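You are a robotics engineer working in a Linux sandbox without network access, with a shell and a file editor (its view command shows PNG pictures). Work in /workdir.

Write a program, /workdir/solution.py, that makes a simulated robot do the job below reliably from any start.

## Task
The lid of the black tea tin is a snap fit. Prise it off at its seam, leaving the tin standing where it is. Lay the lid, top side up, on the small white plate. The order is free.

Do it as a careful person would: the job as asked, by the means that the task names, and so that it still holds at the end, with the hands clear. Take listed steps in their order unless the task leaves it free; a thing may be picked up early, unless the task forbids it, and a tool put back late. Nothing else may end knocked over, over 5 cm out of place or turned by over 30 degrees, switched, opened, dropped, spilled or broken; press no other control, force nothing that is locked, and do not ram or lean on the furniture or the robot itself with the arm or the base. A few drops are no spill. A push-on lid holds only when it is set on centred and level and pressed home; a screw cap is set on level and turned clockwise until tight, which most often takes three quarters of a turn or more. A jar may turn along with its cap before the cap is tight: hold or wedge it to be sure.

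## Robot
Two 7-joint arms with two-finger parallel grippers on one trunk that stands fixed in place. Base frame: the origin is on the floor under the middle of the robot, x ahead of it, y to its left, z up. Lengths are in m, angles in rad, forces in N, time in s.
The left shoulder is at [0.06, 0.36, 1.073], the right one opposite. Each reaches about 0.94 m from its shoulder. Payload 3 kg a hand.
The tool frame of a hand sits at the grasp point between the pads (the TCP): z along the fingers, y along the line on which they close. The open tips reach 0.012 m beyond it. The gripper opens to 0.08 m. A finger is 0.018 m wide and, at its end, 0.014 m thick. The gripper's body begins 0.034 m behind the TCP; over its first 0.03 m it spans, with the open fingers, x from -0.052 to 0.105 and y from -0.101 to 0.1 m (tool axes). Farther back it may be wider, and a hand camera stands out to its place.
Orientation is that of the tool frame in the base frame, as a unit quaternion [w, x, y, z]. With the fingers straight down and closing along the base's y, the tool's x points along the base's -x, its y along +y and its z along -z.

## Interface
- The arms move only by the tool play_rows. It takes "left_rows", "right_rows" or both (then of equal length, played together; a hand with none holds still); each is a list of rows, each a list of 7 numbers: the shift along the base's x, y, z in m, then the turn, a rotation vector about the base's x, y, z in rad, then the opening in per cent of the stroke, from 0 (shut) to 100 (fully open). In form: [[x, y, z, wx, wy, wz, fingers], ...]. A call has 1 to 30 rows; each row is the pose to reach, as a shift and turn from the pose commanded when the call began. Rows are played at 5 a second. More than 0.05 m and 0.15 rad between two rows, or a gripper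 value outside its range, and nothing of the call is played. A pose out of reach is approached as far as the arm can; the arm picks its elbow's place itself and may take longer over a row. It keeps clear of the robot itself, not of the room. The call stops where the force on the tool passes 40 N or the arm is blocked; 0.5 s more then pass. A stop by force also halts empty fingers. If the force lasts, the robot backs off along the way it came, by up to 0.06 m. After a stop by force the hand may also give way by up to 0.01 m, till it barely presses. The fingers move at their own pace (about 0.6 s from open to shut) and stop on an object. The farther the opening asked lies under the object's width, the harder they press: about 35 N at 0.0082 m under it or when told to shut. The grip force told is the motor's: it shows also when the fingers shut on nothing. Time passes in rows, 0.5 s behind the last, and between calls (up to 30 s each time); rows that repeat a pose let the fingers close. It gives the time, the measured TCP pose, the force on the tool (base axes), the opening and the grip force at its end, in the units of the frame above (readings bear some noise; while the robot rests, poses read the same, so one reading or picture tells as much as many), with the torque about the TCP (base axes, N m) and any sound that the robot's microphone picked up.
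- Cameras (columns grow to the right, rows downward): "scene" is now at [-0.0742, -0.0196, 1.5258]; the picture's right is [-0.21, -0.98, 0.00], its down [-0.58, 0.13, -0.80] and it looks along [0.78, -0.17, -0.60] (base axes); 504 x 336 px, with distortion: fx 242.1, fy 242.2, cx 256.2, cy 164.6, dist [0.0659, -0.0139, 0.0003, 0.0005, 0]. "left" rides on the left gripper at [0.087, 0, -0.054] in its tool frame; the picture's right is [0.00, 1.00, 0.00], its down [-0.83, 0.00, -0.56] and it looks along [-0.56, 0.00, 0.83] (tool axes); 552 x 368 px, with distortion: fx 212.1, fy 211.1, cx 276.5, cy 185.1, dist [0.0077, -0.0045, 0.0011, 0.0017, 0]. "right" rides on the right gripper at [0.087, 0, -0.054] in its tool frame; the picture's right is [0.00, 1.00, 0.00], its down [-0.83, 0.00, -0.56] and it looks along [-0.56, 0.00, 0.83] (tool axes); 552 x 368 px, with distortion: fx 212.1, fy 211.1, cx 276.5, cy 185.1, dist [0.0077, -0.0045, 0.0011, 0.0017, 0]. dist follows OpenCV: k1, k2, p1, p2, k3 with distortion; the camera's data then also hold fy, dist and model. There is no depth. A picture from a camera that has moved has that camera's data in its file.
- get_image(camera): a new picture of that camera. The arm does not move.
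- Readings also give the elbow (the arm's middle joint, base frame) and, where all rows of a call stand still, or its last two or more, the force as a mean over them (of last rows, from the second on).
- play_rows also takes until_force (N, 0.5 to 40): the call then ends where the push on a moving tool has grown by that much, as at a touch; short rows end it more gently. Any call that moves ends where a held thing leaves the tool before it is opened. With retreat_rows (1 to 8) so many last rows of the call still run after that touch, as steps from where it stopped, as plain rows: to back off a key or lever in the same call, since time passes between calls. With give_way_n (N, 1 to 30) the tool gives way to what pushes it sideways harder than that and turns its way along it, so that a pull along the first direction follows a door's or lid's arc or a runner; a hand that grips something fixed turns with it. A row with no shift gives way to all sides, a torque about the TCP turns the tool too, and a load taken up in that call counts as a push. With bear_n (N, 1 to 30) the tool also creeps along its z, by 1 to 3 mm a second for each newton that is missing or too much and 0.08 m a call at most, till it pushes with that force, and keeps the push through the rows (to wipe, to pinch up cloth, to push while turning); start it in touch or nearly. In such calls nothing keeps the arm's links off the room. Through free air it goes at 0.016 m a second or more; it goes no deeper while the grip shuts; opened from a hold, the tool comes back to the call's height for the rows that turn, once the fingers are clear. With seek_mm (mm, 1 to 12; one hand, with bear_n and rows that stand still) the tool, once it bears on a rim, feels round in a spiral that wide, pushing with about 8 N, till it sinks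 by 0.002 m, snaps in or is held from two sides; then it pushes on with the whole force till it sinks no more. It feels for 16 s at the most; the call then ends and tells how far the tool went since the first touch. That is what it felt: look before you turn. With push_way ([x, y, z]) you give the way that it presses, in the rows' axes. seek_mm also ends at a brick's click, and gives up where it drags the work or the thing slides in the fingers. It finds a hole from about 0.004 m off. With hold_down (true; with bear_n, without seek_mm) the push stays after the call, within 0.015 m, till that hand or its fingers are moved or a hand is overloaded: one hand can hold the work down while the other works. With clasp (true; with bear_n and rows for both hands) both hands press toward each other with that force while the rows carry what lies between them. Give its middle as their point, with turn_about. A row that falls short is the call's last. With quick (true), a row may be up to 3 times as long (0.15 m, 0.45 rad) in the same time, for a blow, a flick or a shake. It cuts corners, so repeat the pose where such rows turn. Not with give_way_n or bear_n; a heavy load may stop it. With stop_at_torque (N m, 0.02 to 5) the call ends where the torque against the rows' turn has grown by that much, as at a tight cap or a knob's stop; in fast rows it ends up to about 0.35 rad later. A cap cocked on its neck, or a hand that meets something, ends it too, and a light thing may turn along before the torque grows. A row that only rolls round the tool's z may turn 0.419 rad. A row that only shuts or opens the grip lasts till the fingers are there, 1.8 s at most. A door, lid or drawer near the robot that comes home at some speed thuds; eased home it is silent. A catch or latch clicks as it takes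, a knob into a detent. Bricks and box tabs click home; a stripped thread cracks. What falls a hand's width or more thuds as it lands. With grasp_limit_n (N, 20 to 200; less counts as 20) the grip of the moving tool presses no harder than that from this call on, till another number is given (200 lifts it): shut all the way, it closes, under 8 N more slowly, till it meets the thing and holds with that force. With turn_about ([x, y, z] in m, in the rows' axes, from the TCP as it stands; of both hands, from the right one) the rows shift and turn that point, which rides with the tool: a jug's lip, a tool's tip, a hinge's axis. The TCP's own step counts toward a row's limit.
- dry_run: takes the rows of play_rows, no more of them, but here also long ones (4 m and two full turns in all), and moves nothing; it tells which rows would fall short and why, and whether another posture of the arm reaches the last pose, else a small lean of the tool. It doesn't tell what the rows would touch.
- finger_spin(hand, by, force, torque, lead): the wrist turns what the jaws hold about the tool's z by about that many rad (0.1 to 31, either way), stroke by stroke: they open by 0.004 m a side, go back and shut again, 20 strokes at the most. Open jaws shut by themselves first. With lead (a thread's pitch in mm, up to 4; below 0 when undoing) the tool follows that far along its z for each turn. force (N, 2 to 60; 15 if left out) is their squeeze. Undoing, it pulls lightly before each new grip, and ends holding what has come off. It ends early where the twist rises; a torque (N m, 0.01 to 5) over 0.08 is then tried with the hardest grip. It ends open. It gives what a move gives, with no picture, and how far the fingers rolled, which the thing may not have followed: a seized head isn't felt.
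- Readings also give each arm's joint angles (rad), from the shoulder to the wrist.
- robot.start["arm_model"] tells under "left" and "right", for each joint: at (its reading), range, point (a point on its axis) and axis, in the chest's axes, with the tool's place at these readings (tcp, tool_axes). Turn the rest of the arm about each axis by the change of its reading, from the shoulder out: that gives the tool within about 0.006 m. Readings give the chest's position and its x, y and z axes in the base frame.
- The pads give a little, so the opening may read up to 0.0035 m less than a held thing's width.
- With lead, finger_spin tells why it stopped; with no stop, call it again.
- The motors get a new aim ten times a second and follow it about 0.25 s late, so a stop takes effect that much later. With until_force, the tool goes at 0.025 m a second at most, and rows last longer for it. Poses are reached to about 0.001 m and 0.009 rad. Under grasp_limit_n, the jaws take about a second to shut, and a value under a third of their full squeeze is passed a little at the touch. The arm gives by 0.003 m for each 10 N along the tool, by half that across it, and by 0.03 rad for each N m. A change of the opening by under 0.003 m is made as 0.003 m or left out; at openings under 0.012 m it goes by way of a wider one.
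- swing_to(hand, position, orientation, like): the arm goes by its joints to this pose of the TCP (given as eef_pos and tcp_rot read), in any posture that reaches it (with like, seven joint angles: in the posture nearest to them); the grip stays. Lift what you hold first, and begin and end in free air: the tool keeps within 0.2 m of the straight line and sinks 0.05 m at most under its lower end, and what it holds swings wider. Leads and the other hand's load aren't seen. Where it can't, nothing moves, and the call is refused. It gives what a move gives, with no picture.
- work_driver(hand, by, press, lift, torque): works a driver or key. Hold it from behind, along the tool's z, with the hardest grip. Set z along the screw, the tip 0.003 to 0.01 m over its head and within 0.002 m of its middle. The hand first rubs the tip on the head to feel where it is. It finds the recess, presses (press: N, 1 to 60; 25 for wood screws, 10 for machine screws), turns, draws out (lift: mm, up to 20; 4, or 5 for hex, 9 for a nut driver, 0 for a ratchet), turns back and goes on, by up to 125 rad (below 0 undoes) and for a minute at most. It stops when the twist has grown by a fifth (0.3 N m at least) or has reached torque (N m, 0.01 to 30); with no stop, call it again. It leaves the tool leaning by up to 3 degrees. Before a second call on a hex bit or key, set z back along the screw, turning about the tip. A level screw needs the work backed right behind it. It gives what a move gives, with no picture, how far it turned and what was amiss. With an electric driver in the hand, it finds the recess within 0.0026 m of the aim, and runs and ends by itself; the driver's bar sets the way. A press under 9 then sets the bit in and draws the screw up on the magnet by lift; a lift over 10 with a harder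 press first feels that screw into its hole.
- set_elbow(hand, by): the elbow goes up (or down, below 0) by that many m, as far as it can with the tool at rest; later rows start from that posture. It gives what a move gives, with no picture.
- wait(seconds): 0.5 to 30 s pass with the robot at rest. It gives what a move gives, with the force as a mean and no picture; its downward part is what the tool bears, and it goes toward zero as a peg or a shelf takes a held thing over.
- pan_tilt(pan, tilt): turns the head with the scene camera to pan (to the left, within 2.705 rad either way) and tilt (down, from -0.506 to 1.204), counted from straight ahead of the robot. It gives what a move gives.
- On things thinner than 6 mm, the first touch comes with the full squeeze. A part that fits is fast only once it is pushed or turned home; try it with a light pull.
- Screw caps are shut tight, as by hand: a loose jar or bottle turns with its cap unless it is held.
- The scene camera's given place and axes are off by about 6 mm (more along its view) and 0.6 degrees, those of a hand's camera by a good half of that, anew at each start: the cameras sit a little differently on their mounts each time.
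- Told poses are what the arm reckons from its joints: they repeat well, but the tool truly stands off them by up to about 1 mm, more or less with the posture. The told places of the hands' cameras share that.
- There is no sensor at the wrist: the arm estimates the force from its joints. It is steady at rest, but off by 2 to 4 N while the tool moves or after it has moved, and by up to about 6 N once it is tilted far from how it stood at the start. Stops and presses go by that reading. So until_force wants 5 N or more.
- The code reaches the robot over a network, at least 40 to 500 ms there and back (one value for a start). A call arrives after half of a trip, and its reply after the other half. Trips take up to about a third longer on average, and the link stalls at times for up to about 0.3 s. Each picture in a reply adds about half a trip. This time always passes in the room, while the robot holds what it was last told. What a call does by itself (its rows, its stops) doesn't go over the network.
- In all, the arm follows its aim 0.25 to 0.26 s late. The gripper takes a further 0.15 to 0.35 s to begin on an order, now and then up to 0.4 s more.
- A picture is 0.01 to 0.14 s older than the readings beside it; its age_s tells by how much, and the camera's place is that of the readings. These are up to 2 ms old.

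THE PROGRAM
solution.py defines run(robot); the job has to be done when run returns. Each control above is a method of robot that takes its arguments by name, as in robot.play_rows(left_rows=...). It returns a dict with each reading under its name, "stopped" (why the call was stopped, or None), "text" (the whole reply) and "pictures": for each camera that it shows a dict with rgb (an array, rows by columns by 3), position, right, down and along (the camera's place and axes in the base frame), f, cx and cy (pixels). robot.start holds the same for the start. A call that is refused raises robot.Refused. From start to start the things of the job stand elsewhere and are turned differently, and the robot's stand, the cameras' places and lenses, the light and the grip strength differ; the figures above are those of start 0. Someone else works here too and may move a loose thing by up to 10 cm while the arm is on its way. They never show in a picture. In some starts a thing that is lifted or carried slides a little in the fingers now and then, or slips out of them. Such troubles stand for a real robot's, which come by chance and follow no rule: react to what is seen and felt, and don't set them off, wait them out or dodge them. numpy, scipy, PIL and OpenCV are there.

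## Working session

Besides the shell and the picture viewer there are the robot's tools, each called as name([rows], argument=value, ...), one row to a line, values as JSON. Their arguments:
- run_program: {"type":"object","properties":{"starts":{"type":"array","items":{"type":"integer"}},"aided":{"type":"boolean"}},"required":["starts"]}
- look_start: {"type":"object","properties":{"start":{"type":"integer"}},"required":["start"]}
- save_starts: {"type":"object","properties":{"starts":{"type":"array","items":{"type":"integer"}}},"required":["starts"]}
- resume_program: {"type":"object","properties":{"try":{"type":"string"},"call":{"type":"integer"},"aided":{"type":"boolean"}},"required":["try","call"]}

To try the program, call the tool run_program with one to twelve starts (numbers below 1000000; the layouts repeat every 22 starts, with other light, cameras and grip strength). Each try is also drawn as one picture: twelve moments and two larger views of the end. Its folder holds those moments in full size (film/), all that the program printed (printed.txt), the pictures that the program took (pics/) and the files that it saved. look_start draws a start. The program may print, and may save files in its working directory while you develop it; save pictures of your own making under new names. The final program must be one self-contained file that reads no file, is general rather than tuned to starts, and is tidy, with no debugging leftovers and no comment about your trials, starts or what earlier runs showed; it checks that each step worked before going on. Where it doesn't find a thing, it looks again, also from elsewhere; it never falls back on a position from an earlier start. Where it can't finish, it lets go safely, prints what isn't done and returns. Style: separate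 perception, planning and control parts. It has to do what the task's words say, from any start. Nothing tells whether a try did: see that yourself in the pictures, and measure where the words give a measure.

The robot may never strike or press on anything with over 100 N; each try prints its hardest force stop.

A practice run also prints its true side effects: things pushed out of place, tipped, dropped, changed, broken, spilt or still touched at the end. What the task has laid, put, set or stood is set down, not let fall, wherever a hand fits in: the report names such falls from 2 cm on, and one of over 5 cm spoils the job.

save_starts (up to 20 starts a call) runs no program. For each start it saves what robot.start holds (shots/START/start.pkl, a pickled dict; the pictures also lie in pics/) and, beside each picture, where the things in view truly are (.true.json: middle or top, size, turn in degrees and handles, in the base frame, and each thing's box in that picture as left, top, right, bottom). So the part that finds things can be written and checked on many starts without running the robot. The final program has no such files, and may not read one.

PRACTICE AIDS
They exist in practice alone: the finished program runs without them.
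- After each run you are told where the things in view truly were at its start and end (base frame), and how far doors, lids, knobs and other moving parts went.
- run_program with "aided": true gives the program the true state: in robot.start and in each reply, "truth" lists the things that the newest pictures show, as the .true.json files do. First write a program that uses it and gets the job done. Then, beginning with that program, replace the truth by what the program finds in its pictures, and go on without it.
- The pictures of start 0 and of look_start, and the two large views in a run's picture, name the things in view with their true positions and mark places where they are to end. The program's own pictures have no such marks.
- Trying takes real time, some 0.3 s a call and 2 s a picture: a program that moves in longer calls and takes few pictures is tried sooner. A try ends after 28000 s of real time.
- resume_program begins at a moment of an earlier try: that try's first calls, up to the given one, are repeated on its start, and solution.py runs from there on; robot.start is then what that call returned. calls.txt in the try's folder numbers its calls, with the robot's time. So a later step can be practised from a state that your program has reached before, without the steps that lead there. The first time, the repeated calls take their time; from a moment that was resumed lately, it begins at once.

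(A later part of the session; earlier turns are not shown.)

```bash
cd /workdir; cat dev/parts/c_planning.py
```

```text
# ------------------------------------------------------------------ planning

STAGE_HEIGHT = COUNTER + 0.31   # the arms swing at this height only
TIN_TOP = SEAM + LID_HEIGHT + BEAD
CARRY_TOPS = np.linspace(PLATE_RIM + 0.013, TIN_TOP + 0.008, 7) + LID_HEIGHT
PITCHES = np.radians([80, 70, 63, 55, 46, 38])

Hold = namedtuple("Hold", "pitch inset")    # inset: how far short of the lid's middle
Approach = namedtuple("Approach", "side heading hold posture")

# What a plan must offer, from the best down to the least: the arm's ease, the
# hold's inset, and how far short of the plate's middle the lid may lie.
Demand = namedtuple("Demand", "ease inset shortfall")
DEMANDS = [Demand(0.6, 0.006, 0), Demand(0.4, 0.010, 0.005), Demand(0.3, 0.014, 0.012),
           Demand(0.2, 0.016, 0.02), Demand(0.1, 0.016, 0.028), Demand(0.05, 0.016, 0.036)]


# The hand as balls: middle in the tool frame and radius. Wrist, palm, camera.
HAND_BALLS = np.array([(0, 0, -z, 0.046) for z in (0.12, 0.16, 0.2, 0.25)]
                      + [(0, y, -0.065, 0.034) for y in (-0.07, -0.035, 0, 0.035, 0.07)]
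                      + [(0.087, 0, -0.06, 0.03)])


def hand_balls(tool):
    return tool.position[..., None, :] + HAND_BALLS[:, :3] @ tool.rotation.swapaxes(-1, -2)


def distance_to_tin(points, tin):
    beside = np.linalg.norm((points - tin)[..., :2], axis=-1) - 0.053
    return np.hypot(beside.clip(0), (points[..., 2] - TIN_TOP).clip(0))


class ArmModel:
    """Kinematics of one arm, for many postures at once."""

    def __init__(self, start, side):
        model = start["arm_model"][side]
        axes, chest = np.array(start["chest axes"]).T, np.array(start["chest position"])
        self.side = side
        self.zero = np.array(model["at"])
        self.low, self.high = np.array(model["range"]).T
        self.points = np.array(model["point"]) @ axes.T + chest
        self.axes = np.array([unit(a) for a in model["axis"]]) @ axes.T
        self.tool = Pose(axes @ model["tcp"] + chest, axes @ np.array(model["tool_axes"]).T)
        self.shoulder = self.points[0]
        self.seeds = np.random.default_rng(0).uniform(
            [-1.2, -0.3, -1.0, 1.0, -2.6, 0.0, -3.3], [1.2, 1.0, 1.0, 2.6, 2.6, 1.6, 1.7], (40, 7))

    def forward(self, postures):
        """Tool poses, and a point on and the direction of each joint's axis."""
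        rotation, shift = np.tile(np.eye(3), (len(postures), 1, 1)), np.zeros((len(postures), 3))
        points, axes = [], []
        for point, axis, angles in zip(self.points, self.axes, (postures - self.zero).T):
            points.append(rotation @ point + shift)
            axes.append(rotation @ axis)
            rotation = rotation @ turn(np.outer(angles, axis))
            shift = points[-1] - rotation @ point
        tool = Pose(rotation @ self.tool.position + shift, rotation @ self.tool.rotation)
        return tool, np.stack(points, 1), np.stack(axes, 1)

    def linearise(self, postures, pose):
        tool, points, axes = self.forward(postures)
        twist = Rotation.from_matrix(pose.rotation @ tool.rotation.transpose(0, 2, 1)).as_rotvec()
        jacobian = np.concatenate([np.cross(axes, tool.position[:, None] - points), 0.2 * axes], 2)
        return np.c_[pose.position - tool.position, 0.2 * twist], jacobian.transpose(0, 2, 1)

    def solve(self, pose, postures, rounds):
        """Postures for a pose, found near the given ones and kept off the joint limits."""
        for left in range(rounds, 0, -1):
            error, jacobian = self.linearise(postures, pose)
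            push = 0.3 * (postures.clip(self.low + 0.5, self.high - 0.5) - postures) * (left > 4)
            damping = (1e-4 + 0.05 * (error ** 2).sum(1))[:, None, None] * np.eye(6)
            transposed = jacobian.transpose(0, 2, 1)
            rest = error[..., None] - jacobian @ push[..., None]
            step = push + (transposed @ np.linalg.solve(jacobian @ transposed + damping, rest))[..., 0]
            step /= np.maximum(1, np.abs(step).max(1, keepdims=True) / 0.5)
            postures = (postures + step).clip(self.low, self.high)
        return postures

    def clearance(self, postures, tin):
        """Least gap between forearm, wrist or palm and the counter's things or the tin."""
        tool, points, axes = self.forward(postures)
        wrist = points[:, 4]
        forearm = axes[:, 4] * np.sign(((points[:, 3] - wrist) * axes[:, 4]).sum(1, keepdims=True))
        arm = [wrist + t * forearm for t in (0.08, 0.16, 0.24, 0.32)]
        arm += [wrist + t * axes[:, 5] for t in (-0.07, -0.035, 0, 0.035, 0.07)]
        centres = np.concatenate([np.stack(arm, 1), hand_balls(tool)], 1)
        gaps = centres[..., 2] - (PLATE_RIM + 0.002)
        if tin is not None:
            gaps = np.minimum(gaps, distance_to_tin(centres, tin))
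        return (gaps - np.r_[[0.055] * 4, [0.05] * 5, HAND_BALLS[:, 3]]).min(1)

    def stretch_left(self, pose):
        """How much farther the arm could stretch at a pose, at best."""
        to_shoulder = self.shoulder - (pose.position - 0.207 * pose.rotation[:, 2])
        along = to_shoulder @ pose.rotation[:, 2]
        return 0.7195 - np.hypot(along, np.sqrt(to_shoulder @ to_shoulder - along ** 2) - 0.088)

    def swivel(self, postures):
        """How far the elbow is swung aside from straight up."""
        _, points, _ = self.forward(postures)
        normal = np.cross(points[:, 3] - self.shoulder, points[:, 4] - self.shoulder)
        upright = np.cross(UP, points[:, 4] - self.shoulder)
        cosine = (normal * upright).sum(1) / np.linalg.norm(normal, axis=1) / np.linalg.norm(upright, axis=1)
        return np.arccos(cosine.clip(-1, 1))

    def follow(self, path, tin=None, posture=None):
        """The ease with which the arm follows a path (1: at ease, under 0: not at
        all) and the posture to begin it in."""
        stretch = min(self.stretch_left(pose) for pose in path) / 0.025
        if stretch < 0:
            return -1.0, None
        postures = self.seeds if posture is None else np.array([posture])
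        first = postures = self.solve(path[0], postures, 40 if posture is None else 4)
        ease = np.full(len(postures), min(stretch, 1.0))
        for pose in path:
            postures = self.solve(pose, postures, 14)
            error, _ = self.linearise(postures, pose)
            limits = np.minimum(postures - self.low, self.high - postures).min(1)
            ease = np.minimum.reduce([ease, limits / 0.4, self.clearance(postures, tin) / 0.02,
                                      (0.9 - self.swivel(postures)) / 0.5])
            ease[np.linalg.norm(error, axis=1) > 0.001] = -1
            if ease.max() < 0:
                return -1.0, None
        best = np.argmax(ease - 0.4 * self.swivel(first) * (ease > 0) + (ease > 0))
        return ease[best], first[best]


def tool_rotation(heading, pitch):
    """Fingers along the heading and pitched down, jaws level, camera on top."""
    ahead = direction(heading)
    z = ahead * np.cos(pitch) - UP * np.sin(pitch)
    x = ahead * np.sin(pitch) + UP * np.cos(pitch)
    return np.column_stack([x, np.cross(z, x), z])


def shifted(pose, shift):
    return Pose(pose.position + shift, pose.rotation)


def at_height(pose, height):
    return Pose(flat(pose.position) + height * UP, pose.rotation)


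def between(start, end, share):
    twist = Rotation.from_matrix(end.rotation @ start.rotation.T).as_rotvec()
    return Pose(start.position + share * (end.position - start.position), turn(share * twist) @ start.rotation)


def drawn_back(pose, distance):
    return shifted(pose, -distance * unit(np.cross(UP, pose.rotation[:, 1])))


def staged(pose):
    """The pose drawn back and up to where the arm may swing."""
    return at_height(drawn_back(pose, 0.09), STAGE_HEIGHT)


def park_pose(side):
    return Pose(np.array([0.36, 0.52 * SIDES[side], STAGE_HEIGHT + 0.02]), np.diag([-1.0, 1.0, -1.0]))


def viewing_pose(arm, point):
    """The parked hand brought to where its camera sees a point ahead of the fingers."""
    way = flat(point - arm.shoulder) - [0.17, 0, 0]
    way *= min(1, 0.66 / np.linalg.norm(way))
    parked = park_pose(arm.side)
    return Pose(flat(arm.shoulder) + way + parked.position[2] * UP, parked.rotation)


def face_headings(arm, lid):
    """Headings square to a thing's faces, the one most in line with the arm first."""
    radial = bearing(lid.centre - arm.shoulder)
    off = wrap(lid.yaw - radial, np.pi / 2)
    return radial + off, radial + off - np.copysign(np.pi / 2, off)


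def prise_path(lid):
    """Stage, look-out, in front of the tin, round the tin, and just under the rim,
    for a lid that is turned to the hand's heading."""
    ahead = direction(lid.yaw)
    grip = Pose(flat(lid.centre) - 0.024 * ahead + (SEAM - FINGER_HALF - 0.001) * UP, tool_rotation(lid.yaw, 0))
    return [staged(grip), shifted(grip, 0.07 * UP - 0.06 * ahead),
            shifted(grip, -0.004 * UP - 0.05 * ahead), shifted(grip, -0.004 * UP), grip]


def levered(grip, angle):
    """The gripping pose pitched about the middle of the pads."""
    pads = grip.rotation @ [0, 0, 0.004]
    pitch = turn(-angle * grip.rotation[:, 1])
    return Pose(grip.position + pads - pitch @ pads, pitch @ grip.rotation)


def plan_prise(arms, lid):
    options = []
    for arm in arms:
        for heading in face_headings(arm, lid):
            path = prise_path(Found(lid.centre, heading))
            ease, posture = arm.follow(path + [levered(path[-1], a) for a in (0.25, 0.5)])
            aside = abs(heading - bearing(lid.centre - arm.shoulder))
            options.append((min(ease, 0.8) - 0.02 * aside, Approach(arm.side, heading, None, posture)))
    ease, approach = max(options, key=lambda option: option[0])
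    if ease < 0.05:
        raise Trouble("no hand reaches the tin's seam")
    return approach


def tips_pose(point, heading, pitch):
    """The pose with the fingertips' lowest edge at a point."""
    rotation = tool_rotation(heading, pitch)
    return Pose(point - rotation @ [-FINGER_HALF, 0, TIP], rotation)


def hold_pose(lid, hold):
    """The fingertips standing on the shoulders of a lid that is turned to their heading."""
    return tips_pose(lid.centre - hold.inset * direction(lid.yaw) - LID_STEP * UP, lid.yaw, hold.pitch)


def pick_path(lid, hold):
    """Stage, look-out, just over the lid, and on it."""
    on = hold_pose(lid, hold)
    return [staged(on), shifted(on, 0.05 * UP), shifted(on, 0.010 * UP), on]


def carry_path(start, end, hold, tin):
    """The hand's way with the lid between two of its places, ending low over the
    second. It keeps as low as the plate's rim and the tin allow."""
    count = int(np.linalg.norm(flat(end.centre - start.centre)) / 0.03) + 2
    lids = [Found(flat(start.centre + share * (end.centre - start.centre)),
                  start.yaw + share * wrap(end.yaw - start.yaw)) for share in np.linspace(0, 1, count)]
    tops = [next((top for top in CARRY_TOPS if passes_tin(lid._replace(centre=lid.centre + top * UP), hold, tin)),
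                 CARRY_TOPS[-1]) for lid in lids]
    path = [hold_pose(lid._replace(centre=lid.centre + top * UP), hold)
            for lid, top in zip(lids, maximum_filter1d(tops, 3))]
    return path + [at_height(path[-1], hold_pose(Found(CARRY_TOPS[0] * UP, 0), hold).position[2])]


def passes_tin(lid, hold, tin):
    """Whether a lid held lower than the tin's top, and the hand on it, are clear of the tin."""
    gaps = distance_to_tin(hand_balls(hold_pose(lid, hold)), tin) - HAND_BALLS[:, 3]
    return distance_to_tin(lid.centre, tin) > 0.07 and gaps.min() > 0.02


def plan_drop(arm, lid, route, posture, hold, spot, tin, demand):
    """How the lid will lie on a spot when the arm, at the end of a route, takes it there. Or None."""
    radial = bearing(spot - arm.shoulder)
    if spot[2] > COUNTER:
        spot = spot - demand.shortfall * direction(radial)
    for off in (0, 0.3, -0.3, 0.6, -0.6, 0.9, -0.9):
        drop = Found(spot + LID_HEIGHT * UP, radial + off)
        down = hold_pose(drop, hold)
        way = carry_path(lid or drop, drop, hold, tin)
        if arm.follow(route + way[:-1:2] + [way[-1], down, staged(down)], tin, posture)[0] >= demand.ease:
            return drop
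    return None


def fingers_fit(lid, plate):
    """Whether both fingertips on a lid stay off the plate's rim."""
    across = direction(lid.yaw + np.pi / 2)
    return lid.centre[2] > PLATE_RIM + LID_STEP or all(
        np.linalg.norm(flat(lid.centre + side * 0.047 * across - plate)) > PLATE_RADIUS + 0.012 for side in (-1, 1))


def plan_leg(arm, lid, spot, tin, plate, demand, holds):
    """One hand's way with the lid to a spot: approach and drop, or None."""
    faces = [Found(lid.centre, heading) for heading in face_headings(arm, lid)]
    for hold in holds:
        for face in (face for face in faces if fingers_fit(face, plate)):
            route = pick_path(face, hold)
            ease, posture = arm.follow(route, tin)
            drop = ease >= demand.ease and plan_drop(arm, face, route, posture, hold, spot, tin, demand)
            if drop:
                return Approach(arm.side, face.yaw, hold, posture), drop
    return None


def relay_spots(tin, plate, refused):
    """Free places on the counter between the arms, the handiest first."""
    spots = [np.array([x, y, COUNTER]) for x in (0.72, 0.76, 0.80) for y in np.arange(-0.15, 0.16, 0.03)]
    keep_off = [(tin, 0.15), (plate, PLATE_RADIUS + 0.08)] + [(spot, 0.07) for spot in refused]
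    free = [s for s in spots if all(np.linalg.norm(flat(s - p)) > gap for p, gap in keep_off)]
    return sorted(free, key=lambda s: np.hypot(s[0], abs(s[1]) + 0.3))[:4]


def replan_drop(arm, lid, posture, hold, plate, tin, refused):
    """Where the lid goes from where it is held: on the plate or else on the counter."""
    for spot in [flat(plate) + PLATE_WELL * UP] + relay_spots(tin, plate, refused):
        for demand in DEMANDS[1:]:
            drop = plan_drop(arm, lid, [], posture, hold, spot, tin, demand)
            if drop:
                return drop
    raise Trouble("there is no place in reach to lay the lid")


def plan_carry(arms, lid, plate, tin, refused):
    """The next leg of the lid's way: straight to the plate or, where that is too
    far, to a place from which the rest can be done."""
    well = flat(plate) + PLATE_WELL * UP
    for demand in DEMANDS:
        holds = [Hold(pitch, demand.inset) for pitch in PITCHES]
        finishers = []
        for arm in sorted(arms, key=lambda arm: np.linalg.norm(well - arm.shoulder)):
            fit = [hold for hold in holds if plan_drop(arm, None, [], None, hold, well, tin, demand)]
            leg = plan_leg(arm, lid, well, tin, plate, demand, fit)
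            if leg:
                return leg
            finishers.append((arm, fit))
        if not any(fit for _, fit in finishers):
            continue
        for spot in relay_spots(tin, plate, refused):
            for first in arms:
                leg = plan_leg(first, lid, spot, tin, plate, demand, holds)
                if leg and any(plan_leg(arm, leg[1], well, tin, plate, demand, fit) for arm, fit in finishers):
                    return leg
    raise Trouble("no hand can take the lid to the plate")


def on_plate_slope(lid, plate):
    """Whether a lid may rest on the plate's slope or rim, and not flat in its well or on the counter."""
    radii = np.linalg.norm((lid_outline(lid)[0] - plate)[:, :2], axis=1)
    return lid.centre[2] < SEAM and radii.max() > PLATE_FLAT and radii.min() < PLATE_RADIUS + 0.008


def nudge_points(lid, plate):
    """The way of shut fingertips that slide a lid down into the plate's well or,
    if it leans on the plate from outside, off its rim."""
    outward = flat(lid.centre - plate)
    radius = np.linalg.norm(outward)
    ends = (radius + 0.08, 0.057) if radius < PLATE_RADIUS else (radius - 0.08, PLATE_RADIUS)
    radii = np.linspace(*ends, 8)
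    heights = np.interp(radii, (0.057, 0.078), (PLATE_WELL + 0.008, PLATE_RIM + 0.004))
    return flat(plate) + np.outer(radii, outward / radius) + np.outer(heights, UP)


def plan_nudge(arms, lid, plate, tin):
    """Approach and path for that: stage, over the way's beginning, and along it."""
    points = nudge_points(lid, plate)
    options = []
    for pitch in PITCHES:
        for arm in arms:
            for heading in bearing(lid.centre - arm.shoulder) + np.array([0, 0.5, -0.5, 1.0, -1.0]):
                push = [tips_pose(point, heading, pitch) for point in points]
                path = [staged(push[0]), shifted(push[0], 0.05 * UP), *push]
                ease, posture = arm.follow(path + [staged(push[-1])], tin)
                options.append((ease, Approach(arm.side, heading, None, posture), path))
        ease, approach, path = max(options, key=lambda option: option[0])
        if ease > 0.5:
            break
    if ease < 0.05:
        raise Trouble("no hand reaches the lid on the plate's rim")
    return approach, path
```

```bash
cd /workdir; cat dev/parts/d_control.py; cat dev/parts/z_debug.py; cat dev/lg.sh
```

```text
# ------------------------------------------------------------------- control

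class Link:
    """Calls to the robot. Keeps the newest readings and whether the lid was last
    heard to pop off or to snap on."""

    def __init__(self, robot):
        self.robot, self.state, self.lid_loose = robot, robot.start, False

    def call(self, name, **arguments):
        try:
            reply = getattr(self.robot, name)(**arguments)
        except self.robot.Refused as refusal:
            raise Trouble(f"{name} was refused: {refusal}") from refusal
        self.state = {**self.state, **reply}
        for line in reply["text"].splitlines():
            if line.startswith("heard"):
                for sound in re.findall(r"pop|snap", line):
                    self.lid_loose = sound == "pop"
        return reply

    def picture(self, camera):
        return self.call("get_image", camera=camera)["pictures"][camera]


class Hand:
    """One arm with its gripper and camera."""

    def __init__(self, link, side):
        self.link, self.side = link, side
        self.arm = ArmModel(link.state, side)
        self.aim, self.jaws = self.pose, 100.0
        self.mount = calibrate_mount(link.state["pictures"][side], self.pose, self.opening)

    @property
    def pose(self):
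        return tool_pose(self.link.state, self.side)

    @property
    def opening(self):
        return self.link.state[self.side + "_opening"]

    @property
    def posture(self):
        return np.array(self.link.state[self.side + "_joint angles"])

    def look(self):
        picture, tool = self.link.picture(self.side), self.pose
        view = View(picture, Pose(tool.position + tool.rotation @ self.mount.position,
                                  tool.rotation @ self.mount.rotation))
        view.hide_fingers(tool, self.opening)
        return view

    def row(self, pose):
        twist = Rotation.from_matrix(pose.rotation @ self.aim.rotation.T).as_rotvec()
        return [float(v) for v in (*(pose.position - self.aim.position), *twist, self.jaws)]

    def play(self, poses, **options):
        """Play poses as rows. Tells why they were stopped, or None."""
        for first in range(0, len(poses), 30):
            batch = poses[first:first + 30]
            reply = self.link.call("play_rows", **{self.side + "_rows": [self.row(p) for p in batch]}, **options)
            if reply["stopped"]:
                self.aim = self.pose
                return reply["stopped"]
            self.aim = batch[-1]
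        return None

    def line(self, poses, speed):
        """Rows along straight ways through poses, with one of rest at the end."""
        rows = []
        for start, end in zip([self.aim, *poses], poses):
            twist = Rotation.from_matrix(end.rotation @ start.rotation.T).magnitude()
            count = int(max(np.linalg.norm(end.position - start.position), twist / 3) / (0.2 * speed)) + 1
            rows += [between(start, end, k / count) for k in range(1, count + 1)]
        return rows + rows[-1:]

    def follow(self, poses, speed, **options):
        stopped = self.play(self.line(poses, speed), **options)
        error = np.linalg.norm(self.pose.position - poses[-1].position)
        if error > 0.004:
            self.aim = self.pose
        if stopped or error > 0.008:
            raise Trouble(f"the {self.side} hand did not get where it should ({stopped or 'fell short'})")

    def move(self, pose, speed=0.2, **options):
        self.follow([pose], speed, **options)

    def feel_to(self, pose, speed=0.025):
        """Move where something may be in the way, and give up at a touch."""
        self.move(pose, speed, until_force=8)

    def try_to(self, pose, speed):
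        """Move as far toward a pose as the arm can."""
        self.play(self.line([pose], speed))
        if np.linalg.norm(self.pose.position - pose.position) > 0.004:
            self.aim = self.pose

    def settle(self, pose, speed=0.1, tolerance=0.0008):
        """Move through free air and take out what error remains."""
        self.move(pose, speed)
        for _ in range(4):
            if np.linalg.norm(self.pose.position - pose.position) > tolerance:
                self.aim = Pose(self.pose.position, self.aim.rotation)
                self.move(pose)

    def lower_to_touch(self, depth, speed=0.006):
        """Go down slowly; tells whether something was met within that depth."""
        return bool(self.play(self.line([shifted(self.aim, -depth * UP)], speed), until_force=5))

    def set_jaws(self, opening):
        self.jaws = float(opening)
        self.play([self.aim] * 5)

    def swing(self, pose, posture=None):
        like = {} if posture is None else {"like": [float(q) for q in posture]}
        x, y, z, w = Rotation.from_matrix(pose.rotation).as_quat()
        reply = self.link.call("swing_to", hand=self.side, position=[float(v) for v in pose.position],
                               orientation=[float(v) for v in (w, x, y, z)], **like)
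        self.aim = self.pose
        if reply["stopped"] or np.linalg.norm(self.pose.position - pose.position) > 0.01:
            raise Trouble(f"the {self.side} arm's swing ended early ({reply['stopped']})")
        self.aim = pose

    def rise(self):
        """Go up from the work, as far as the arm can, to where it may swing."""
        if self.aim.position[2] < STAGE_HEIGHT - 0.02:
            self.try_to(shifted(self.aim, 0.04 * UP), 0.1)
            self.try_to(staged(self.aim), 0.15)

    def park(self):
        parked = park_pose(self.side)
        if np.linalg.norm(self.aim.position - parked.position) < 0.01:
            return
        if np.allclose(self.aim.rotation, parked.rotation, atol=0.1):
            self.move(parked)
        else:
            self.rise()
            self.swing(parked, self.arm.solve(parked, self.arm.zero[None], 40)[0])


class Job:
    """The steps of the job. Each begins with a fresh look at how things stand."""

    def __init__(self, robot):
        self.link = Link(robot)
        self.hands = {side: Hand(self.link, side) for side in SIDES}
        self.arms = [hand.arm for hand in self.hands.values()]
        self.lid = self.tin = self.plate = None
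        self.lid_lifted = self.lid_laid = self.lid_astray = False
        self.uneven_spots = []

    def do(self):
        """Work on until the lid is seen lying on the plate. Gives the last trouble, or None."""
        trouble = None
        for _ in range(14):
            try:
                self.survey()
                if not self.link.lid_loose:
                    self.prise()
                elif self.lid_laid and np.linalg.norm(flat(self.lid.centre - self.plate)) < 0.05:
                    return None
                elif self.lid_astray and on_plate_slope(self.lid, self.plate):
                    self.nudge()
                else:
                    self.carry()
            except Trouble as error:
                trouble = error
        return trouble or Trouble("the lid did not stay where it was laid")

    def only(self, side):
        """One hand, with the other out of its way."""
        for other in self.hands.values():
            if other.side != side:
                other.park()
        return self.hands.get(side)

    def view_of(self, point):
        arm = min(self.arms, key=lambda arm: np.linalg.norm(point - arm.shoulder))
        hand = self.only(arm.side)
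        hand.move(viewing_pose(arm, point))
        return hand.look()

    def search(self, name, spot, find, overview):
        """Spot a thing in the overview and make sure of it from close by. Failing
        that, look for it from several places along the counter."""
        places = (WORK_MIDDLE + [x, y, 0] for x in (-0.12, 0.12) for y in (-0.28, 0, 0.28))
        for view in chain([overview], map(self.view_of, places)):
            for rough in spot(view):
                found = find(self.view_of(rough), rough)
                if found:
                    return found
        raise Trouble(f"the {name} was not found")

    def spot_lid(self, view):
        if not self.lid_lifted:
            return spot_lid(view, TIN_TOP, WORK_MIDDLE, WORK_HALF)
        view.hide_box(self.tin, 0, 0.05, COUNTER, TIN_TOP)
        return spot_lid(view, COUNTER + LID_HEIGHT, WORK_MIDDLE, WORK_HALF) + [self.tin + TIN_TOP * UP]

    def find_lid(self, view, rough):
        """The lid near a place: on the tin, on the counter or on the plate."""
        if rough[2] > SEAM:
            return find_lid(view, TIN_TOP - BEAD * (not self.link.lid_loose), rough, NEAR)
        view.hide_box(self.tin, 0, 0.05, COUNTER, TIN_TOP)
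        lid = find_lid(view, COUNTER + LID_HEIGHT, rough, NEAR)
        if lid and np.linalg.norm(flat(lid.centre - self.plate)) < PLATE_RADIUS:
            return find_lid(view, PLATE_WELL + LID_HEIGHT, lid.centre, NEAR) or lid
        return lid

    def survey(self):
        self.only(None)
        overview = self.link.picture("scene")
        self.plate = self.search("plate", lambda view: spot_plate(view, WORK_MIDDLE, WORK_HALF),
                                 lambda view, rough: find_plate(view, rough, NEAR), View(overview)).centre
        self.lid = self.search("lid", self.spot_lid, self.find_lid, View(overview))
        if self.lid.centre[2] > SEAM:
            self.tin = flat(self.lid.centre)

    def stage(self, approach, pose):
        hand = self.only(approach.side)
        hand.swing(pose, approach.posture)
        return hand

    def sight(self, hand, tolerance=0.02):
        """Place the lid anew with the hand's camera; it has to lie about where it was planned for."""
        seen = find_lid(hand.look(), self.lid.centre[2], self.lid.centre, NEAR)
        turned = seen and wrap(seen.yaw - self.lid.yaw, np.pi / 2)
        if not seen or np.linalg.norm(seen.centre - self.lid.centre) > tolerance or abs(turned) > 0.2:
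            raise Trouble("the lid is no longer where it was seen")
        self.lid = Found(seen.centre, self.lid.yaw + turned)

    def prise(self):
        approach = plan_prise(self.arms, self.lid)
        self.lid = Found(self.lid.centre, approach.heading)
        path = prise_path(self.lid)
        hand = self.stage(approach, path[0])
        try:
            for index in (1, 2):
                self.sight(hand)
                path = prise_path(self.lid)
                hand.settle(path[index], 0.15)
            self.sight(hand, 0.012)
            hand.move(path[3], 0.05)
            hand.move(path[4], 0.02)
            self.lever(hand, path[4])
        finally:
            if hand.jaws < 100:
                hand.set_jaws(100)
            if hand.aim.position[2] < TIN_TOP:
                hand.try_to(at_height(hand.aim, path[3].position[2]), 0.02)
                hand.try_to(drawn_back(hand.aim, 0.06), 0.06)
            hand.try_to(path[0], 0.2)

    def lever(self, hand, grip):
        """Grip the tin under the rim, bear down a little and pitch until the lid
        pops. Then lift the rim clear of the bead, lest the lid slip back on."""
        hand.set_jaws(0)
        if abs(hand.opening - TIN_GRIP) > 0.002:
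            raise Trouble("the fingers did not get round the tin")
        pressed, popped_at = shifted(grip, -0.002 * UP), np.inf
        for angle in np.radians(np.arange(6, 43, 6)):
            if hand.play([levered(pressed, angle - back) for back in np.radians([4, 2, 0, 0])]):
                break
            if self.link.lid_loose:
                popped_at = min(popped_at, angle)
            if angle > popped_at + 0.2:
                break
        hand.move(hand.pose)
        hand.set_jaws(95)
        if self.link.lid_loose:
            hand.move(shifted(hand.aim, 0.003 * UP), 0.01)
        hand.move(shifted(hand.aim, -0.006 * UP), 0.01)
        if not self.link.lid_loose:
            raise Trouble("the lid did not come loose")

    def nudge(self):
        """Slide a lid that has fallen on the plate's rim to where it lies flat."""
        approach, path = plan_nudge(self.arms, self.lid, self.plate, self.tin)
        hand = self.stage(approach, path[0])
        try:
            hand.set_jaws(0)
            hand.settle(path[1])
            hand.feel_to(path[2])
            hand.follow(path[3:], 0.02, until_force=8)
            self.lid_astray = np.linalg.norm(flat(self.lid.centre - self.plate)) < PLATE_RADIUS
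        finally:
            hand.rise()
            hand.set_jaws(100)

    def carry(self):
        approach, drop = plan_carry(self.arms, self.lid, self.plate, self.tin, self.uneven_spots)
        self.lid = Found(self.lid.centre, approach.heading)
        hand = self.stage(approach, pick_path(self.lid, approach.hold)[0])
        self.lid_laid, self.lid_astray = False, True
        try:
            self.pick(hand, approach.hold)
            self.lay(hand, drop, approach.hold)
            self.lid_astray = False
        finally:
            if self.holds_lid(hand):
                hand.lower_to_touch(hand.aim.position[2] - COUNTER, 0.02)
            if hand.jaws < 100:
                hand.set_jaws(100)
            hand.rise()

    @staticmethod
    def holds_lid(hand):
        return hand.jaws == 0 and abs(hand.opening - LID_GRIP) < 0.0028

    def straddle(self, hand, hold):
        """Get the fingertips down on either side of the lid's top. A short squeeze
        tells whether they are, and centres the lid between them. Gives the pose of the hold."""
        self.sight(hand)
        hand.settle(pick_path(self.lid, hold)[1])
        self.sight(hand)
        hand.feel_to(pick_path(self.lid, hold)[2])
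        for aside in (0, 0.001, -0.001):
            self.sight(hand)
            _, _, over, on = (shifted(pose, aside * pose.rotation[:, 1]) for pose in pick_path(self.lid, hold))
            hand.settle(shifted(on, 0.0055 * UP), 0.02, 0.0003)
            hand.move(shifted(on, 0.001 * UP), 0.01)
            hand.set_jaws(92)
            between_pads = abs(hand.opening - LID_GRIP) < 0.0015
            hand.set_jaws(100)
            if between_pads:
                return on
            hand.move(over, 0.02)
        raise Trouble("the fingers did not get round the lid")

    def pick(self, hand, hold):
        """Take the lid by its top, with both fingertips standing on its shoulders."""
        on = self.straddle(hand, hold)
        hand.move(shifted(on, -0.0015 * UP), 0.005)
        hand.set_jaws(92)
        if abs(hand.opening - LID_GRIP) > 0.0025:
            raise Trouble("the fingers missed the lid")
        hand.set_jaws(0)
        if not self.link.lid_loose:
            raise Trouble("the lid snapped back on")
        self.lid_lifted = True
        hand.move(shifted(on, 0.012 * UP), 0.02)

    def lay(self, hand, drop, hold):
        """Bring the lid low over its place, make sure of that, and set it down by touch."""
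        for _ in range(4):
            hand.follow(carry_path(self.lid, drop, hold, self.tin), 0.1)
            if not self.holds_lid(hand):
                raise Trouble("the lid slipped out of the fingers")
            self.lid = Found(flat(drop.centre) + CARRY_TOPS[0] * UP, drop.yaw)
            onto_plate = drop.centre[2] > PLATE_RIM
            if not onto_plate or self.plate_stayed(hand):
                if self.touch_down(hand, hold_pose(drop, hold)) or onto_plate:
                    hand.set_jaws(100)
                    hand.move(shifted(hand.aim, 0.012 * UP), 0.03)
                    self.lid_laid = onto_plate
                    return
                self.uneven_spots.append(drop.centre)
            drop = replan_drop(hand.arm, self.lid, hand.posture, hold, self.plate, self.tin, self.uneven_spots)
        raise Trouble("no place for the lid could be made sure of")

    def plate_stayed(self, hand):
        """Look for the plate round the held lid, or else from the head, and note where it is."""
        view = hand.look()
        view.hide_box(*self.lid, LID_HALF + 0.003, self.lid.centre[2] - LID_HEIGHT, self.lid.centre[2])
        seen = (find_plate(view, self.plate, (0.13, 0.13))
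                or find_plate(View(self.link.picture("scene")), WORK_MIDDLE, WORK_HALF))
        if not seen:
            raise Trouble("the plate is no longer where it was seen")
        stayed = np.linalg.norm(seen.centre - self.plate) < 0.008
        self.plate = seen.centre
        return stayed

    @staticmethod
    def touch_down(hand, down):
        """Lower the lid until it is felt to rest. Tells whether it lies as low as it should."""
        hand.feel_to(shifted(down, 0.016 * UP))
        for _ in range(3):
            hand.lower_to_touch(hand.aim.position[2] - down.position[2] + 0.008)
            if hand.pose.position[2] < down.position[2] + 0.003:
                return True
        return False


def run(robot):
    job = Job(robot)
    trouble = job.do()
    try:
        job.only(None)
    except Trouble as error:
        print("A hand could not be parked:", error)
    if trouble:
        undone = "laid on the plate" if job.link.lid_loose else "prised off or laid on the plate"
        print(f"Not done: the lid is not {undone}; {trouble}.")


# ---- development logging
import pickle as _pk, sys as _sys
np.set_printoptions(precision=4, suppress=True, linewidth=200)
_T={}; _N=[0]; _V=[]
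VERB=1
_LOG=[]
def _log(*a): _LOG.append(' '.join(str(x) for x in a))
def _tr(name):
    t=_T.get(name)
    return '' if not t else '%s(%d %d %d-%d y%d t%d)'%(name[:3],round(t['centre'][0]*1000),round(t['centre'][1]*1000),round(t['foot_top_z'][0]*1000),round(t['foot_top_z'][1]*1000),t['yaw'],t['tilt'])
_call=Link.call
def _lcall(self,name,**a):
    r=_call(self,name,**a); _N[0]+=1
    for t in r.get('truth',[]) or []: _T[t['name']]=t
    ex=[x[:110] for x in r['text'].split('\n') if not x.startswith(('left','right','chest','head p','clock'))]
    if ex and name!='get_image': _log('  #%d t%.0f'%(_N[0],self.state['clock']),name,ex,_tr('lid'))
    return r
Link.call=_lcall
def _wrap_find(fn,name):
    def w(view,*a,**k):
        r=fn(view,*a,**k); t=_T.get(name); c=None if r is None else getattr(r,'centre',r)
        _V.append((name,{**view.picture,'rgb':np.asarray(view.picture['rgb'])},view.position,view.axes,view.free>0,a,t,None if r is None else tuple(r)))
        if c is None: s='none'
        elif t: s='err %.1f %.1f'%tuple((c-t['centre'])[:2]*1000)+(' yaw %.1f'%np.degrees(wrap(r.yaw-np.radians(t['yaw']),np.pi/2)) if name=='lid' else '')
        else: s='%.1f %.1f'%tuple(c[:2]*1000)+(' yaw %.1f'%np.degrees(r.yaw) if name=='lid' else '')
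        if VERB>1 or c is None: _log('  #%d v%d find %s camz %.2f:'%(_N[0],len(_V)-1,name,view.position[2]),s)
        return r
    return w
find_lid=_wrap_find(find_lid,'lid'); find_plate=_wrap_find(find_plate,'side plate')
_sj=Hand.set_jaws
def _set(self,o):
    e0=self.aim.rotation[:,1]@(self.pose.position-self.aim.position); _sj(self,o); s=self.link.state; e=self.aim.rotation[:,1]@(self.pose.position-self.aim.position)
    if VERB>1 or o in (0,92): _log('  #%d jaws %d %s o%.1f g%.0f z%.4f ez%.1f ey%.1f>%.1f Fz%.1f'%(_N[0],o,self.side,self.opening*1000,s[self.side+'_grasp_force'],self.pose.position[2],(self.pose.position-self.aim.position)[2]*1000,e0*1000,e*1000,s[self.side+'_wrist_force'][2]),_tr('lid'))
Hand.set_jaws=_set
_stage=Job.stage
def _st(self,ap,pose):
    _log('#%d stage %s heading %.0f pitch %.0f'%(_N[0],ap.side,np.degrees(ap.heading),np.degrees(ap.hold.pitch if ap.hold else 0)), ap.hold.inset if ap.hold else '', 't%.0f'%self.link.state['clock'])
    return _stage(self,ap,pose)
Job.stage=_st
_tinit=Trouble.__init__
def _ti(self,*a):
    _tinit(self,*a); _log('  #%d !! %s'%(_N[0],type(self).__name__),str(a)[:150])
Trouble.__init__=_ti
_run=run
def run(robot):
    for t in robot.start.get('truth',[]) or []: _T[t['name']]=t
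    try: _run(robot)
    finally:
        _log('end',_tr('lid'),_tr('tea tin'))
        _pk.dump(_V,open('views.pkl','wb')); open('log.txt','w').write('\n'.join(_LOG)+'\n')
        print('troubles',sum('!!' in l for l in _LOG))
#!/bin/bash
# lg.sh run-prefix : compact logs
for d in /workdir/runs/$1*; do echo "== $(basename $d)"; grep -E "stage|!!|heard|none|jaws 92|^end|nudge" $d/log.txt | head -${2:-40} | cut -c1-${3:-150}; done
```

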